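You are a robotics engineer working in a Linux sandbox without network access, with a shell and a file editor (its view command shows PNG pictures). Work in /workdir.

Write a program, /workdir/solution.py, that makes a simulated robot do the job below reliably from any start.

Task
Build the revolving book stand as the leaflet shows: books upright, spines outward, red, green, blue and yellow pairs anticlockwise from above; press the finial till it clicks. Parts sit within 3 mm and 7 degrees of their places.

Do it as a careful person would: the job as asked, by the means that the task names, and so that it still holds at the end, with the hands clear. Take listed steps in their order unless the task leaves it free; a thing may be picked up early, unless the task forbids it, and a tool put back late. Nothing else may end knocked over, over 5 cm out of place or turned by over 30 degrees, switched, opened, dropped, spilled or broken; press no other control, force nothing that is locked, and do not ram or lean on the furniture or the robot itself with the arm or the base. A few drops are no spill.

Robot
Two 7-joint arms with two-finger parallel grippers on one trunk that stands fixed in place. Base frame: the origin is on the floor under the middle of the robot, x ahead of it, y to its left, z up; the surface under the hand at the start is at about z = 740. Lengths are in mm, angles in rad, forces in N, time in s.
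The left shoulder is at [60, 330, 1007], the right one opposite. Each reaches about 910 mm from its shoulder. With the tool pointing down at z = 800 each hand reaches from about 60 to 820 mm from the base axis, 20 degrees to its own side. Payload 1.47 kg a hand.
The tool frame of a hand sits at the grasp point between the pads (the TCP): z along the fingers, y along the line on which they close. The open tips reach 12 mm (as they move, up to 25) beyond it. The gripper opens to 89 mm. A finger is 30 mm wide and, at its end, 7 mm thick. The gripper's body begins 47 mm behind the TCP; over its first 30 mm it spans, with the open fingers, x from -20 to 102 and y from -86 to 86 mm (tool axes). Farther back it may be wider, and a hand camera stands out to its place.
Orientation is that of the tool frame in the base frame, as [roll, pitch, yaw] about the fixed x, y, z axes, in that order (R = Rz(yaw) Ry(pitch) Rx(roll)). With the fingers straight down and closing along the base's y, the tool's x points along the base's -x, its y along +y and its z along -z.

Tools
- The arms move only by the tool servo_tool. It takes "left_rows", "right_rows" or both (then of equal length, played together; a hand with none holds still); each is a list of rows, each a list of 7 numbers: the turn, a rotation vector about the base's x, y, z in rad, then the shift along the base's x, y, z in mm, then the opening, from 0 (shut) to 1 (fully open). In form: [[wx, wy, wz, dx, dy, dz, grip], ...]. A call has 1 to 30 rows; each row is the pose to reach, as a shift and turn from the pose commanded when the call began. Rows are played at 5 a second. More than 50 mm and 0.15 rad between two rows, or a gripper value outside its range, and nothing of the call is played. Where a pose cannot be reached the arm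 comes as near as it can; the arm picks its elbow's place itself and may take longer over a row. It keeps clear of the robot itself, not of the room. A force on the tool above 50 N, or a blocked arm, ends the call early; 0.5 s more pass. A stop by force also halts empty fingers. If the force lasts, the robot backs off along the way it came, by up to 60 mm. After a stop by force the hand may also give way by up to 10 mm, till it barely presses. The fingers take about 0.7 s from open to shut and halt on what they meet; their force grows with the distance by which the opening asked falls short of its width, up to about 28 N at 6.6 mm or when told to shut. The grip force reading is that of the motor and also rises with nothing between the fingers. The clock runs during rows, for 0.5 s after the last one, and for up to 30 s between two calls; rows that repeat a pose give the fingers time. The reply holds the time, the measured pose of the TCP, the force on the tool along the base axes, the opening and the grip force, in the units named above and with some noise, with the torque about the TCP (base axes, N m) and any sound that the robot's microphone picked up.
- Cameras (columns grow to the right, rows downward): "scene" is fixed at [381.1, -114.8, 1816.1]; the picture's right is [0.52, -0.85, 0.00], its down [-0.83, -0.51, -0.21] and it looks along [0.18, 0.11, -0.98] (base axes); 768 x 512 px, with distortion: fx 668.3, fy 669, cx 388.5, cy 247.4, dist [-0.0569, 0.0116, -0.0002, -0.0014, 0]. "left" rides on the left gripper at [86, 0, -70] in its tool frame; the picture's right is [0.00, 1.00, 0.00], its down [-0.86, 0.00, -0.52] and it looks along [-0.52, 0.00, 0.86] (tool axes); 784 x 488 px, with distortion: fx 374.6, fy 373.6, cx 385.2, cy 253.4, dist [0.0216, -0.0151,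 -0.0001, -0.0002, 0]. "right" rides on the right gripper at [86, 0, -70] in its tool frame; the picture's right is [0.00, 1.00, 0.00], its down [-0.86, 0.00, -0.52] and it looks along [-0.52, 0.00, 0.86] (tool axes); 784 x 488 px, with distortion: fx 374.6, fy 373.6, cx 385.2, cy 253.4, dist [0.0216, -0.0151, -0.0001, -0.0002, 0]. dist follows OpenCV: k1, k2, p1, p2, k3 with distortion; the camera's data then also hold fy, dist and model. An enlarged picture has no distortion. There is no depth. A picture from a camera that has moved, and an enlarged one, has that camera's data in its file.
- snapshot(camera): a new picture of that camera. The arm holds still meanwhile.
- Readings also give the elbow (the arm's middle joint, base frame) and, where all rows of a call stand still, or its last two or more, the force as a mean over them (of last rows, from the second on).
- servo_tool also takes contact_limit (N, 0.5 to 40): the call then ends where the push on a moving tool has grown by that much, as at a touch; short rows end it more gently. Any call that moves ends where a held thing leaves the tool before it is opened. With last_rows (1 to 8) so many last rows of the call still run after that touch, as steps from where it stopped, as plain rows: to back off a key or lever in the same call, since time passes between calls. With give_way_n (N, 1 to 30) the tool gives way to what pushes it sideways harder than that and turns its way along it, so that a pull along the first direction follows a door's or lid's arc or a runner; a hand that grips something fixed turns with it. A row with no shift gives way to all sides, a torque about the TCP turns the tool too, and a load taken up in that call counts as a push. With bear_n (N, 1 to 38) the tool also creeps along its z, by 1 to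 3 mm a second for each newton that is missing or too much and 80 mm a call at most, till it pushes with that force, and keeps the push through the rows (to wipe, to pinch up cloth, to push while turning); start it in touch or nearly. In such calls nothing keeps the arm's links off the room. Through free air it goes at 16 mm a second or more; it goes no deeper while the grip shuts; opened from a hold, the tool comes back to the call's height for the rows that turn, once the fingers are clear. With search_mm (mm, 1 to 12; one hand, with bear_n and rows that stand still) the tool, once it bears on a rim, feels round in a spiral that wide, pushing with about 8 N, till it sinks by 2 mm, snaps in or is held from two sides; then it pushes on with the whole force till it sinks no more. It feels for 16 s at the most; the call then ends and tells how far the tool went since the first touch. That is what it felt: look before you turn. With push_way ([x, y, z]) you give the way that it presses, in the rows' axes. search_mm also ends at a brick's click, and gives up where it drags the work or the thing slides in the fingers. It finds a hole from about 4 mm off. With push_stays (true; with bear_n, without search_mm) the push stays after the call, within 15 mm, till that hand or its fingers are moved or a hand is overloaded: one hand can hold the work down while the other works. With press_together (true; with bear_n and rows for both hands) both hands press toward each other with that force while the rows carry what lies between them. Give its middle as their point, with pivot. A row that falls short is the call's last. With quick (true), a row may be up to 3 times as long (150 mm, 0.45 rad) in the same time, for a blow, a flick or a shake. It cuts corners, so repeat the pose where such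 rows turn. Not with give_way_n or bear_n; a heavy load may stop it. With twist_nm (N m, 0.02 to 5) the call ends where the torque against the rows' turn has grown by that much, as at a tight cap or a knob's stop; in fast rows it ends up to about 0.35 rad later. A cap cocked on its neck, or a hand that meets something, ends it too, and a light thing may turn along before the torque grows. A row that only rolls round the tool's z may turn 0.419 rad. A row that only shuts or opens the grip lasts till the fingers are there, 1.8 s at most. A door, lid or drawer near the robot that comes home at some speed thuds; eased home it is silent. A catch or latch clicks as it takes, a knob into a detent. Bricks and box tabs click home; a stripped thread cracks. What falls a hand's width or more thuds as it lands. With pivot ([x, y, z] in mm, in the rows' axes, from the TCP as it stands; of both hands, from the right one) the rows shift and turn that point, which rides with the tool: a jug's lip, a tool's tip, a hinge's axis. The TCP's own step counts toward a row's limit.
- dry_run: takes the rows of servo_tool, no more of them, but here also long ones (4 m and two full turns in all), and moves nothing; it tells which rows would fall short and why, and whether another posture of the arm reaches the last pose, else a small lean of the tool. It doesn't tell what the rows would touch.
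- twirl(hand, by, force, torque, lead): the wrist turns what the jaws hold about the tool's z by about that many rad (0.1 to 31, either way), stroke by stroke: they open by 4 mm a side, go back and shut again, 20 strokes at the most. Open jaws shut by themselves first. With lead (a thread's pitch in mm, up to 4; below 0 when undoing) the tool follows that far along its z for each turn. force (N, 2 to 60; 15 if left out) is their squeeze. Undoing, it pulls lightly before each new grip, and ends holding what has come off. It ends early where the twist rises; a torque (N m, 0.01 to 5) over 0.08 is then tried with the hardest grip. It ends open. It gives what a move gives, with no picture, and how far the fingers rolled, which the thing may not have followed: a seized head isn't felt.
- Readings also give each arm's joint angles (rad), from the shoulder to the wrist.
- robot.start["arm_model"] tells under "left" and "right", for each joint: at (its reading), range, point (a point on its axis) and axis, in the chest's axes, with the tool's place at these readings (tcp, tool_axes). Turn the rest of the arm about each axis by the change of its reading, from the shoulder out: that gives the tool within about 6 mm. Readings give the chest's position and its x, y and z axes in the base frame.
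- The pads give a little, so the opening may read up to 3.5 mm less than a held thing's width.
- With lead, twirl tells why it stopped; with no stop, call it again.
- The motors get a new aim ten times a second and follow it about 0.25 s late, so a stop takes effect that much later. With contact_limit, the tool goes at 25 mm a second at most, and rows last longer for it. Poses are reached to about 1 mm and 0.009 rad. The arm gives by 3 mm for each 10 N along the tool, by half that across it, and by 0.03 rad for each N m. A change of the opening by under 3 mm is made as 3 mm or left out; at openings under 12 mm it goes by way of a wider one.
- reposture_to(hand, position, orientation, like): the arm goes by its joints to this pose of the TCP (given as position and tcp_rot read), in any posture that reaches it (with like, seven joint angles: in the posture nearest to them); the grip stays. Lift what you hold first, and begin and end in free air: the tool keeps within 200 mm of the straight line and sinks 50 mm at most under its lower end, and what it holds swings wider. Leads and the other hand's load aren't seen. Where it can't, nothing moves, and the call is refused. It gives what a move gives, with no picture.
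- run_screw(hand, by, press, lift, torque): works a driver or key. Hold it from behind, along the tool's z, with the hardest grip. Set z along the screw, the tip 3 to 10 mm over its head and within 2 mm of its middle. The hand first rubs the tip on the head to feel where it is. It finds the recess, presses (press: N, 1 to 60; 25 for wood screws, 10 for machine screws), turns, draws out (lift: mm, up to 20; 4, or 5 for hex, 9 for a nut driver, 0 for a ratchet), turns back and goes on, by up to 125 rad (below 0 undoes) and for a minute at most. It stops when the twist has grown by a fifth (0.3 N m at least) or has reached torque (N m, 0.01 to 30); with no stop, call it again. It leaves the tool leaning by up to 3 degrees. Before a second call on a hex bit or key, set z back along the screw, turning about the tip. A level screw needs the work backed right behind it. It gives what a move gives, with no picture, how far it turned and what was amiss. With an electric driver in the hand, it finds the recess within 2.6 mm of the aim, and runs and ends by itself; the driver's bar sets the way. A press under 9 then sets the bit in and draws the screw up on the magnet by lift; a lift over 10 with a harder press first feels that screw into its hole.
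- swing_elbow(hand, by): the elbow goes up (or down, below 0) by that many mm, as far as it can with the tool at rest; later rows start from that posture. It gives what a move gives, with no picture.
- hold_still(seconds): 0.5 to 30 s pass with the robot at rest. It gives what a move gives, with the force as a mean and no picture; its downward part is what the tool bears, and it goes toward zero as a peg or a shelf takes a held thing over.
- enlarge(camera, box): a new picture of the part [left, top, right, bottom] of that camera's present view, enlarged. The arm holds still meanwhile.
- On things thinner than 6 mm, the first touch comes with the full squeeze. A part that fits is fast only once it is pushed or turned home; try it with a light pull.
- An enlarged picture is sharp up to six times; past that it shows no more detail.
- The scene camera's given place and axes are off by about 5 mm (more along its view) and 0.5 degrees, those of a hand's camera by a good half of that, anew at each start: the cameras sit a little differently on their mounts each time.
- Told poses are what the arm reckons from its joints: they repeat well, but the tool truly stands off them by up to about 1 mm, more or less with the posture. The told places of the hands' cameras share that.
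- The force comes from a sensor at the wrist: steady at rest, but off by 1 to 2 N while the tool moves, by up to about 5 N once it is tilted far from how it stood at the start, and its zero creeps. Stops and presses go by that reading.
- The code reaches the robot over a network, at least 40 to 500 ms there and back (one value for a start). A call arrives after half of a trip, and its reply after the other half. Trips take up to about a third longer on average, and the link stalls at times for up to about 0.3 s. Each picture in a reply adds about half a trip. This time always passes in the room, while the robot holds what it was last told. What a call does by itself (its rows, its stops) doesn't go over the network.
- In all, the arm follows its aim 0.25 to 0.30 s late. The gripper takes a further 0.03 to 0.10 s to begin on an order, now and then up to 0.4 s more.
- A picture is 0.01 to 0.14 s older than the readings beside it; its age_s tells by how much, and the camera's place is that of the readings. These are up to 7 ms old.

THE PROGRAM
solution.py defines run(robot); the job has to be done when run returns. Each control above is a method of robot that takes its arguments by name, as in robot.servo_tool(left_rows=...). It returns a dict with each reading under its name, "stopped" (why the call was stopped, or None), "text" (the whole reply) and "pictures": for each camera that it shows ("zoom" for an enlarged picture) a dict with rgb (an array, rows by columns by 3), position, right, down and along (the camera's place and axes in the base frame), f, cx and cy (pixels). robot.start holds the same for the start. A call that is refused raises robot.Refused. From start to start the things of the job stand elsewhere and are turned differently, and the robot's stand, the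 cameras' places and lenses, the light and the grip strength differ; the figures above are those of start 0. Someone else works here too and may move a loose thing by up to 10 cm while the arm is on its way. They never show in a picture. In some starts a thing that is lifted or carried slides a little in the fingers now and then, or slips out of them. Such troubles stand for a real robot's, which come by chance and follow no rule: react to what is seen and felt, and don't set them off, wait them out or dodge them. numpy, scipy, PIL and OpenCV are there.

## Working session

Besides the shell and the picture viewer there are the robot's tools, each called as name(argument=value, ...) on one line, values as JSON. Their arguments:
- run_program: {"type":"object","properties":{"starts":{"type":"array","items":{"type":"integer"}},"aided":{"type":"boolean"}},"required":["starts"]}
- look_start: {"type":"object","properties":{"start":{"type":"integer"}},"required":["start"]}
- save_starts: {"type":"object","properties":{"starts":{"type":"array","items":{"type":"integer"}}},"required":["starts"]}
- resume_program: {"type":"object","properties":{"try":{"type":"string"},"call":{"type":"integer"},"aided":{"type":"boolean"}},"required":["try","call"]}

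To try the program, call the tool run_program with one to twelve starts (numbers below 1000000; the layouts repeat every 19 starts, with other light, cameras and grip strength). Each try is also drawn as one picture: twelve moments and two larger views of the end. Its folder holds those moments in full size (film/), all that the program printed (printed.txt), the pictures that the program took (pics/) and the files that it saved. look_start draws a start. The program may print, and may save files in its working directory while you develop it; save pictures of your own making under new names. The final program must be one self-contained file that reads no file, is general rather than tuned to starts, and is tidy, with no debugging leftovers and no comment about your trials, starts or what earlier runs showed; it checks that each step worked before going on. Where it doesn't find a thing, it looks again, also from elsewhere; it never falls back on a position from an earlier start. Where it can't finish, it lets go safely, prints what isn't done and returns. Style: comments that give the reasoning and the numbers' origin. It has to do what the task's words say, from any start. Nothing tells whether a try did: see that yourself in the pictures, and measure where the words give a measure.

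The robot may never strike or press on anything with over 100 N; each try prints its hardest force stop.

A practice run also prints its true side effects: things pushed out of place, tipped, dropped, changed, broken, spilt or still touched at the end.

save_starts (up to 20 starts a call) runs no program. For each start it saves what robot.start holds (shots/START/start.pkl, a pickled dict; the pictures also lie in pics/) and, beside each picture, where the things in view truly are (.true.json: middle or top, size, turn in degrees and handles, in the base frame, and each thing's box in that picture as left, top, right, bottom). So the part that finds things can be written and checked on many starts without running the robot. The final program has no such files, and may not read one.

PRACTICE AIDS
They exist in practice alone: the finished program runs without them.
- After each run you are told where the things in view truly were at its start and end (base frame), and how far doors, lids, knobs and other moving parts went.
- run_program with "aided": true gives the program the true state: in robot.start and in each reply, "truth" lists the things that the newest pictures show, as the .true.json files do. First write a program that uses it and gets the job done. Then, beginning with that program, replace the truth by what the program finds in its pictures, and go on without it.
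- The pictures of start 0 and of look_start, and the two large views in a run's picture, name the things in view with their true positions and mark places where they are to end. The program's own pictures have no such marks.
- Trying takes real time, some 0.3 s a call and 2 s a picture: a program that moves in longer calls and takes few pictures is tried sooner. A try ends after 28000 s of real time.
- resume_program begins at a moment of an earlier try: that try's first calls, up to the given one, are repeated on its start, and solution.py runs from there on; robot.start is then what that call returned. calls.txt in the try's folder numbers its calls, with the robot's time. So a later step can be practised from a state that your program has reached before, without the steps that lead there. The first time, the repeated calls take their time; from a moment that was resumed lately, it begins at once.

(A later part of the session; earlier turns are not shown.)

```bash
cd /workdir && cat src/40_job.py
```

```text
# ---------------------------------------------------------------------------------------------
# The leaflet's steps.
# ---------------------------------------------------------------------------------------------

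ATTEMPTS = 12


def next_offset(misses, offset, pushed, pitch):
    """Where to aim after a miss. A tapered lead-in pushes the load toward its hole, so such a push
    is followed, twice at most. Else the aims spread outward evenly, as a sunflower's seeds lie."""
    if 0.5 < norm(pushed[:2]) < 2 and misses % 3:
        return offset + 1.5 * at_height(pushed, 0)
    return pitch * np.sqrt(misses) * turn_z(2.4 * misses)[:, 0]


def leanings(thing):
    """A part's pose and, for a partition, the two that the play in its slot allows."""
    leans = (0, -0.07, 0.07) if thing.shape is PARTITION else (0,)
    return [nudged(thing.pose, [0, 0, 0, lean, 0, 0], UP * SLOT_DEPTH / 2) for lean in leans]


class Job(Bench):
    """Each step starts from what is seen to be there, so it can be repeated after a mishap."""

    def __init__(self, robot):
        super().__init__(robot)
        self.flaws = {}
        # A picture with nothing usable in it may only fail deep in the arithmetic.
        self.troubles = Trouble, robot.Refused, ValueError, IndexError, cv2.error

    def steps(self):
        left, right = self.left, self.right
        # Side 2 faces the robot, as the red pair faces the reader in the leaflet.
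        books = [(f"{cover} book {number + 1}", cover, seat)
                 for side, cover in enumerate(PAIRS) for number, seat in enumerate(BOOK_SEATS[(side + 2) % 4])]
        return [("looking the kit over", left, self.look_over),
                ("the foot", left, self.site_foot),
                ("the bearing ring", left, self.fit_ring),
                ("the lower deck", left, self.fit_lower_deck),
                ("setting up the right camera", right, self.set_up_right),
                *[(f"partition {side + 1}", left, partial(self.fit_partition, side)) for side in range(4)],
                *[(f"post {side + 1}", right, partial(self.fit_post, side)) for side in range(4)],
                *[(book[0], right, partial(self.fit_book, *book)) for book in books],
                ("checking the posts", right, self.check_posts),
                *[(f"checking {book[0]}", right, partial(self.fit_book, *book)) for book in reversed(books)],
                *[(f"checking partition {side + 1}", left, partial(self.right_partition, side)) for side in range(4)],
                ("the top deck", left, self.fit_top_deck),
                ("the finial", left, self.fit_finial)]

    def work(self, steps):
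        for done, step in enumerate(steps):
            if not self.attempt(*step):
                print("Not done:", ", ".join(name for name, _, _ in steps[done:]))
                break
        for flaw in self.flaws.values():
            print("Not right:", flaw)
        for hand in (self.left, self.right):
            for action in (self.free, self.let_go, self.park):
                try:
                    action(hand)
                except self.troubles as trouble:
                    print(f"clearing the {hand.side} hand: {trouble}")

    def attempt(self, name, hand, step):
        """Does a step; after any trouble it frees the hand, looks afresh and tries again."""
        self.hints, self.tried, self.doubted = [], [], []
        place = None
        for attempt in range(ATTEMPTS):
            idle = None
            try:
                if attempt and self.table:
                    self.recover(hand, place, attempt)
                self.use(hand)
                idle = hand.aim
                step()
                return True
            except self.troubles as trouble:
                print(f"{name}, attempt {attempt + 1}: {trouble}")
                self.tried += [self.trying] if self.trying else []
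                self.trying = None
                if not attempt or idle not in (None, hand.aim):
                    place = self.working.pose.p
        return False

    def recover(self, hand, place, attempt):
        """Looks where the trouble arose, and over ever more of the table while a part is missing."""
        self.free(self.working)
        self.use(hand)
        self.look_round(hand, place, attempt)
        for looker in (hand, self.left if hand is self.right else self.right):
            if self.lacks(hand):
                self.survey(looker, attempt)

    def free(self, hand):
        """Puts a load back where it came from. After a slip the fingers may have shut on the spindle."""
        if hand.thing:
            self.set_down(hand, hand.thing.home)
        elif hand.opening > hand.asked_opening + 3:
            hand.set_opening(hand.opening + 9)

    def let_go(self, hand):
        """The last resort: lowers a load where it is until it rests."""
        if hand.thing:
            hand.lower(TABLE)
            hand.release()

    def wanted(self, shape, cover=None, ease=lambda thing: 0):
        """A loose part of a kind: one that has fallen beside the stand, where it may be in the way,
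        or else the easiest."""
        found = self.loose_ones(shape, cover)
        if not found:
            raise Trouble(f"no {Thing(shape, None, cover)} is in sight")
        return max(found, key=lambda thing: (norm((thing.middle - self.spindle)[:2]) < 150, ease(thing)))

    def arrived(self, shape, goal, cover=None, within=(3, 3, 4)):
        """A loose part that is at its place already, as when it slipped on the last stretch."""
        self.hints.append(Thing(shape, goal))
        return next((thing for thing in self.loose_ones(shape, cover) if thing.pose.R[2, 2] > 0.995
                     and (abs(goal.inverse()(thing.pose.p)) < within).all()), None)

    def leave(self, hand, goal):
        """Lets go, and looks whether the part sits within 3 mm of its place. It may lean in its socket,
        or stand on the socket's rim, which takes two views to tell."""
        thing = hand.thing
        hand.release()
        hand.rise(CROSSING + 30 * (thing.shape is TOP_DECK))
        thing.pose = goal
        views = [hand.look(thing.cloud)]
        hand.go(hand.beside(hand.aim, 45))
        views.append(hand.look(thing.cloud))
        fits = [self.fit(thing, views, 0.5, 0.5, 0.015, 0.015, guess) for guess in leanings(thing)]
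        fits.append(self.fit(thing, views, 1.5, 0.5, 0.015, 0.015, goal.shifted(UP * SLOT_DEPTH)))
        fit = max(fits, key=lambda fit: fit.support)
        thing.pose = fit.pose
        if fit.support < FAINT or norm(fit.pose.p - goal.p) > 3:
            raise Trouble(f"the {thing} does not sit in its place")

    def build_in(self, thing, seat=None):
        self.loose.remove(thing)
        self.built.append(thing)
        thing.seat = seat

    def look_over(self):
        for hand in (self.right, self.left):
            if not self.overviews[hand.side]:
                self.survey(hand)
        self.loose = [thing for thing in self.loose if thing.shape in PARTS_OF["right"]]
        deck = spot_lower_deck(self.overviews["left"], self.table)
        self.calibrate_on(self.left, deck)
        self.loose.append(deck)
        self.review(self.left)

    def set_up_right(self):
        self.calibrate_on(self.right, self.deck)
        self.loose = [thing for thing in self.loose if thing.shape in PARTS_OF["left"]]
        # A part that has been overlooked could be knocked over on the way to its neighbour.
        for attempt in range(3):
            self.survey(self.right, attempt)
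            if not self.lacks(self.right):
                break

    # ----- Parts that go over the spindle -----

    def site_foot(self):
        """The foot stays where it is if both arms reach all round it, nothing tall is near and it
        does not hem the finial in; else it goes to the nearest bare spot where that holds."""
        foot = self.wanted(FOOT)
        places, bare = self.spots(foot)
        places = np.vstack([foot.pose.p, places[bare > 76]])
        lack = self.awkwardness(places, foot)
        for finial in self.loose_ones(FINIAL):
            if not self.rate_grasps(self.left, any_grasps(finial), self.obstacles(finial), 3):
                lack += np.maximum(115 - distances(places, finial.middle[None]), 0)
        best = np.argmin(lack + 0.02 * distances(places, places[:1]) + 5 * (np.arange(len(places)) > 0))
        if best:
            self.move_foot(foot, places[best])

    def move_foot(self, foot, place):
        """The heavy foot is lifted only 16 mm above what is in its way. The ring may ride on it."""
        hand, start = self.fetcher(self.left, foot), foot.pose.p
        self.take(hand, foot)
        points = self.obstacles(foot)
        level = self.highest(points[distances(points, np.linspace(foot.pose.p, place)) < 90]) + 16
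        self.set_down(hand, upright(place, foot.pose.yaw), min(level, CROSSING))
        for ring in self.loose_ones(RING):
            if norm(ring.pose.p - start) < 30:
                ring.pose = ring.pose.shifted(place - start)
        if self.fit(foot, [hand.look(foot.cloud)], 3, 2, 0, 0, upright(place)).support < SEEN:
            raise self.lost(foot)

    def see_foot(self, hand, yaw, aside):
        """Finds the spindle, with the load held so far aside as not to hide the foot."""
        foot = self.wanted(FOOT)
        hand.travel(hand.beside(hand.holding_at(upright(at_height(self.spindle, CROSSING), yaw)), aside))
        fit = self.fit(foot, [hand.look(foot.cloud)], 2.5, 0, 0, 0, upright(self.spindle))
        if fit.support < SEEN:
            self.loose.remove(foot)
            raise Trouble("the foot is not where it was")
        foot.pose = fit.pose

    def thread(self, hand, yaw, z):
        """Lowers the load over the spindle, whose tip is a lead-in of 2 mm, to the height z."""
        thing, offset = hand.thing, np.zeros(3)
        hand.travel(hand.holding_at(upright(at_height(self.spindle, SPINDLE_TOP + 18), yaw)))
        for count in range(12):
            if count % 3 == 0:
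                self.see_load(hand)
                if thing.shape is FINIAL:
                    self.see_deck(hand)
            hand.settle(upright(at_height(self.spindle + offset, SPINDLE_TOP + 2.5), yaw))
            before = thing.pose.p
            if self.put(hand, z, 5):
                return
            offset = next_offset(count + 1, offset, thing.pose.p - before, 1.0)
            hand.go(hand.aim.shifted(UP * (SPINDLE_TOP + 8 - thing.pose.p[2])), speed=60)
        raise Trouble(f"the {thing} does not go down the spindle")

    def fit_ring(self):
        self.site_foot()
        hand, height = self.left, TABLE + FOOT_HEIGHT
        if not self.arrived(RING, upright(at_height(self.spindle, height)), within=6):
            ring = self.wanted(RING)
            self.take(hand, ring)
            self.see_foot(hand, ring.pose.yaw, 0)
            # The spindle nears the palm 68 mm down; from there the ring slides the rest by itself.
            self.thread(hand, ring.pose.yaw, SPINDLE_TOP - 66)
            self.leave(hand, upright(at_height(self.spindle, height)))

    def fit_lower_deck(self):
        hand, foot, deck = self.left, self.wanted(FOOT), self.wanted(LOWER_DECK)
        if not self.arrived(LOWER_DECK, upright(at_height(self.spindle, DECK_SEAT))):
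            self.fit_ring()
            # The stand would cover, or bar the gripper from, a finial that lies close by.
            finial = self.wanted(FINIAL)
            if norm((finial.middle - self.spindle)[:2]) < 175:
                self.take(hand, finial, any_grasps)
                self.set_aside(hand)
            self.take(hand, deck)
            self.see_foot(hand, 0.0, 175)
            self.thread(hand, 0.0, DECK_SEAT)
            self.leave(hand, upright(at_height(self.spindle, DECK_SEAT)))
        self.deck = deck
        self.loose = [thing for thing in self.loose if thing.shape not in (FOOT, RING, LOWER_DECK)]
        self.built = [foot, Thing(RING, foot.pose.shifted(UP * FOOT_HEIGHT)), deck]

    def fit_top_deck(self):
        hand, top = self.left, self.wanted(TOP_DECK)
        if not self.arrived(TOP_DECK, upright(at_height(self.spindle, TOP_SEAT), self.deck.pose.yaw)):
            # The top deck will hide the stand, so this hand measures it beforehand.
            hand.travel(tool_pose(at_height(self.spindle, 980), hand.bearing(self.spindle)), opening=FULL_OPENING)
            self.see_deck(hand)
            self.take(hand, top)
            yaw = top.pose.yaw + wrap(self.deck.pose.yaw - top.pose.yaw, PI / 2)
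            self.thread(hand, yaw, TOP_SEAT)
            self.leave(hand, upright(at_height(self.spindle, TOP_SEAT), yaw))
        for thing in self.built:
            thing.seat = top.pose.inverse() @ thing.pose
        self.build_in(top)
        self.deck = top

    def fit_finial(self):
        hand, goal = self.left, upright(at_height(self.spindle, FINIAL_SEAT))
        if any(finial.top < SPINDLE_TOP + 8 for finial in self.loose_ones(FINIAL)) or not self.see_finial(hand, goal):
            self.take(hand, self.wanted(FINIAL))
            hand.clicked = False
            # A tilted hand clears the top deck only across the middle of a side.
            yaws = self.deck.pose.yaw - heading_of(hand.holding_at(goal)) + np.arange(4) * PI / 2
            self.thread(hand, self.easiest(hand, [upright(goal.p + UP * 20, yaw) for yaw in yaws]).yaw, SPINDLE_TOP - 7)
            hand.release(50)
            if not self.see_finial(hand, goal):
                raise Trouble("the finial is not on the spindle")
        self.press_finial(hand)
        if not (hand.clicked and self.see_finial(hand, goal)):
            raise Trouble("the finial has not clicked home")

    def see_finial(self, hand, goal):
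        """Goes above the spindle; True if the finial stands on it."""
        hand.rise(SPINDLE_TOP + 45)
        hand.travel(tool_pose(at_height(goal.p, SPINDLE_TOP + 70), hand.bearing(goal.p)), opening=50)
        return best_fit(FINIAL, goal, [hand.look(goal(FINIAL.cloud))], np.array([1, 1, 2, 0.02, 0.02, 0])).support > 0.6

    def press_finial(self, hand):
        """Presses with the shut fingertips, about 4 N harder at each step, until the click is heard.
        The arm bends sideways under the push, so it is steered not to drag the stand along."""
        hand.set_opening(0)
        above, idle = hand.aim, hand.force
        hand.feel(above.shifted(-UP * 18), 25, 4)
        hand.feel(above.shifted(-UP * 32), 7, 4)
        for _ in range(16):
            push = hand.force - idle
            if hand.clicked or push[2] > 37:
                break
            hand.play(hand.leg(hand.aim, hand.aim.shifted(at_height(0.15 * push, -2)), 4))
        hand.go(above, speed=60)

    # ----- Parts that stand on the lower deck -----

    def easiest(self, hand, goals):
        """Of like goals the one with room for the hand, the camera outward and the wrist at ease."""
        points, rated = self.obstacles(hand.thing), []
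        for goal in goals:
            tool, outward = hand.holding_at(goal), at_height(goal.p - self.spindle, 0)
            rated.append((min(hand.room(points, tool, hand.grasp.opening), 10) - 0.3 * hand.strain(tool)
                          - tool.R[2, 2] * tool.R[:, 0] @ outward / (norm(outward) + 1), tool))
        return hand.best_of(rated, 5) @ hand.held

    def carry(self, hand, goal):
        """Brings the load above its place on the deck. It goes low and round the stand, on the side
        away from the table's edge, so as not to be carried over the work."""
        end = hand.lifted(hand.holding_at(goal), POST_TIPS + 12)
        start, goal = (complex(*(pose.p - self.spindle)[:2]) for pose in (hand.aim, end))
        if abs(start) < 160 or max(hand.aim.R[2, 2], end.R[2, 2]) > -0.99:
            return hand.travel(end)
        loose = [thing.cloud for thing in self.others(hand.thing, *self.built)]
        hand.rise(self.highest(np.vstack([UP * (TRAY + 70), *loose])) + 14)
        first, last = np.angle(start), np.angle(goal)
        if abs(last - first) > 3.4 and abs(last) > 2.4:
            last = first + wrap(last - first)
        # The way meets and leaves a circle of 160 mm round the spindle along its tangents.
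        last = np.clip(first, last - 0.9, last + 0.9)
        first += np.clip(last - first, *np.arccos(160 / abs(start)) * np.array([-1, 1]))
        via = [at_height(self.spindle + 160 * turn_z(angle)[:, 0], hand.aim.p[2])
               for angle in np.linspace(first, last, 8)]
        high = Pose(at_height(via[-1], max(end.p[2], hand.aim.p[2])), end.R)
        hand.go(high, via)
        hand.ease()
        hand.go(end)

    def plug(self, hand, shape, seat, turns, within):
        """Sets a partition or post into its 9 mm deep socket. Sliding it about would only turn the
        deck along, so after a miss it is lifted and tried again a little to one side."""
        thing = self.arrived(shape, self.deck.pose @ seat)
        if not thing:
            thing = self.wanted(shape)
            self.take(hand, thing)
            seat = self.deck.pose.inverse() @ self.easiest(
                hand, [self.deck.pose @ seat @ upright([0, 0, 0], 2 * PI * k / turns) for k in range(turns)])
            self.carry(hand, self.deck.pose @ seat)
            self.see_load(hand)
            self.see_deck(hand)
            offset, pitch = np.zeros(3), 0.33 if hand.aim.R[2, 2] < -0.99 else 0.8
            for count in range(24):
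                if count % 3 == 0:
                    hand.go(hand.holding_at(self.deck.pose @ seat.shifted(at_height(0.1 * seat.p, 26))), speed=120)
                    self.see_load(hand)
                    self.see_deck(hand)
                goal = self.deck.pose @ seat
                hand.settle(goal.shifted(UP * 11 + offset), within)
                before = thing.pose.p
                if self.put(hand, goal.p[2], 7 if count else 4):
                    break
                offset = next_offset(count + 1, offset, thing.pose.p - before, pitch)
                hand.go(hand.aim.shifted(UP * (goal.p[2] + 12 - thing.pose.p[2])))
            else:
                raise Trouble(f"the {thing} does not go into the deck")
            self.leave(hand, goal)
        self.build_in(thing, seat)

    def fit_partition(self, side):
        self.plug(self.left, PARTITION, PARTITION_SEATS[side], 2, 0.35)

    def right_partition(self, side):
        """A partition has so much play in its slot that a jolt can leave its top 6 mm off, and its
        middle nearly 3. The fingers, closed almost onto it, set it up again. It may rock over to
        either side once more, so each try aims a little further against the lean."""
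        hand, name = self.left, f"partition {side + 1}"
        thing = [thing for thing in self.built if thing.shape is PARTITION][side]
        heading, beyond = min((0, PI), key=lambda heading: hand.strain(top_grasp(thing, heading))), 0
        for _ in range(9):
            hand.travel(hand.lifted(top_grasp(thing, heading)), opening=26)
            view = self.see_deck(hand)
            fit = max((self.fit(thing, [view], 0.4, 0.3, 0.008, 0.01, guess) for guess in leanings(thing)),
                      key=lambda fit: fit.support)
            off = (thing.pose.inverse() @ fit.pose)(PARTITION.size * UP)[1]
            if fit.support > SEEN and abs(off) < 2:
                return
            beyond -= 0.7 * np.sign(off)
            # The tips stay 3 mm above the books.
            if hand.feel(top_grasp(thing, heading, higher=19).shifted(beyond * thing.pose.R[:, 1]), 25, 4):
                raise Trouble(f"the fingers met something on their way to {name}")
            hand.set_opening(6.5)
            hand.set_opening(26)
        self.flaws[name] = f"{name} was not seen to stand upright"

    def fit_post(self, side):
        if not self.built_at(POST, POST_SEATS[side]):
            self.plug(self.right, POST, POST_SEATS[side], 16, 0.6)

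    def refit_posts(self):
        for side in range(4):
            self.fit_post(side)

    def check_posts(self):
        self.look_round(self.right, self.spindle)
        self.refit_posts()

    def fit_book(self, name, cover, seat):
        """Brings a book to its seat; if one is there already, sees that it has not been disturbed."""
        hand = self.right
        if self.loose_ones(POST):
            self.refit_posts()
        for book in self.built_at(BOOK, seat):
            self.built.remove(book)
            self.loose.append(book)
        book = self.arrived(BOOK, self.deck.pose @ seat @ Pose([12, 0, 0]), cover, (20, 5, 4))
        if not book or book.pose.angle_to(self.deck.pose @ seat) > 0.25:
            book = self.wanted(BOOK, cover, lambda book: max(
                [-99] + [worth for worth, _ in self.rate_grasps(hand, book_grasps(book), self.obstacles(book))]))
            self.take(hand, book)
            self.shelve(hand, seat @ Pose([BOOK_OUT, 0, 0]))
        off = self.push_book(hand, book, seat)
        self.flaws.pop(name, None)
        if norm(off.p) > 3 or abs(off.yaw) > np.radians(7):
            self.flaws[name] = f"{name} stands {norm(off.p):.1f} mm and {abs(np.degrees(off.yaw)):.0f} degrees off"
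        self.build_in(book, seat @ off)

    def shelve(self, hand, seat):
        """Stands the book in the hand on the deck. It comes down leaning 2 degrees outward, onto the
        deck's edge, so that it settles inward when let go and cannot rock off."""
        self.hints.append(Thing(BOOK, self.deck.pose @ seat))
        seat = nudged(seat, [0, 0, 0, 0, 0.035, 0], BOOK.middle)
        self.carry(hand, self.deck.pose @ seat)
        self.see_load(hand)
        self.see_deck(hand)
        hand.settle(self.deck.pose @ seat.shifted(UP * 92), 1.0)
        if hand.feel(hand.holding_at(self.deck.pose @ seat.shifted(UP * 16)), 25, 4):
            raise Trouble(f"the {hand.thing} met something on its way down")
        self.see_load(hand)
        self.see_deck(hand)
        goal = self.deck.pose @ seat
        for _ in range(4):
            hand.settle(goal.shifted(UP * 5))
            hand.lower(goal.p[2], 3)
            # A book that has sagged in the fingers meanwhile leans the wrong way.
            self.see_load(hand)
            if hand.thing.pose.p[2] < goal.p[2] + 3 and hand.thing.pose.angle_to(goal) < 0.035:
                hand.release(30)
                return hand.go(hand.aim.shifted(goal.R[:, 0] * 8 + UP * 22), speed=60)
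        raise Trouble(f"the {hand.thing} does not go down onto the deck")

    def see_book(self, hand, book, seat):
        """How a book on the deck stands against its seat."""
        was = self.deck.pose.inverse() @ book.pose
        view = self.see_deck(hand)
        guess = self.deck.pose @ upright(at_height(was.p, PLATE), was.yaw)
        fit = self.fit(book, [view], 1.2, 0.2, 0.004, 0.03, guess)
        if fit.support < 0.65:
            fit = max(fit, self.fit(book, [view], 4, 0.2, 0.004, 0.06, guess), key=lambda fit: fit.support)
        if fit.support < SEEN:
            raise Trouble(f"the {book} does not stand on the deck")
        book.pose = fit.pose
        if spine_evidence(book, [view], self.others(book)) < -0.4:
            book.pose = book.pose @ BOOK_REVERSED
            raise Trouble(f"the {book} stands with its spine inward")
        if label_is_low(book, [view], self.others(book)):
            book.turn_by([PI, 0, 0])
            raise Trouble(f"the {book} stands on its head")
        return (self.deck.pose @ seat).inverse() @ book.pose

    def push_book(self, hand, book, seat):
        """Pushes a book home by its spine, 14 mm above the deck so that it cannot tip. The sides
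        of the two fingertips, a little apart, keep it square. Returns how it then stands."""
        opening = 12.0
        tips = tool_pose([25, 0, 14], 0.0, -0.14) @ Pose([15, 0, -tip_reach(opening)])
        hand.travel(hand.lifted(self.deck.pose @ seat @ tips), opening=opening)
        off = self.see_book(hand, book, seat)
        for _ in range(4):
            if off.p[0] < 1.5:
                break
            # The spine follows about half of the tips' sideways travel. A book that needs much
            # steering is pushed halfway, and looked at again.
            goal, aside = self.deck.pose @ seat, off([25, 0, 0])[1]
            out = 12 if off.p[0] > 17 and (abs(aside) > 0.9 or abs(off.yaw) > 0.017) else 0.5
            start = goal @ Pose([off.p[0] + 4, aside, 0]) @ tips
            hand.go(hand.lifted(start, POST_TIPS))
            if hand.feel(start, 25, 5):
                raise Trouble(f"the fingers met something on their way to the {book}")
            hand.feel(goal @ Pose([out, aside - np.clip(1.8 * aside, -4, 4), 0]) @ tips, 15, 6)
            book.pose = goal @ Pose([goal.inverse()((hand.pose @ tips.inverse()).p)[0], 0, 0])
            hand.go(hand.aim.shifted(goal.R[:, 0] * 8), speed=60)
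            hand.rise()
            off = self.see_book(hand, book, seat)
        if off.p[0] > 3:
            raise Trouble(f"the {book} does not go home")
        return off


def run(robot):
    job = Job(robot)
    job.work(job.steps())
```

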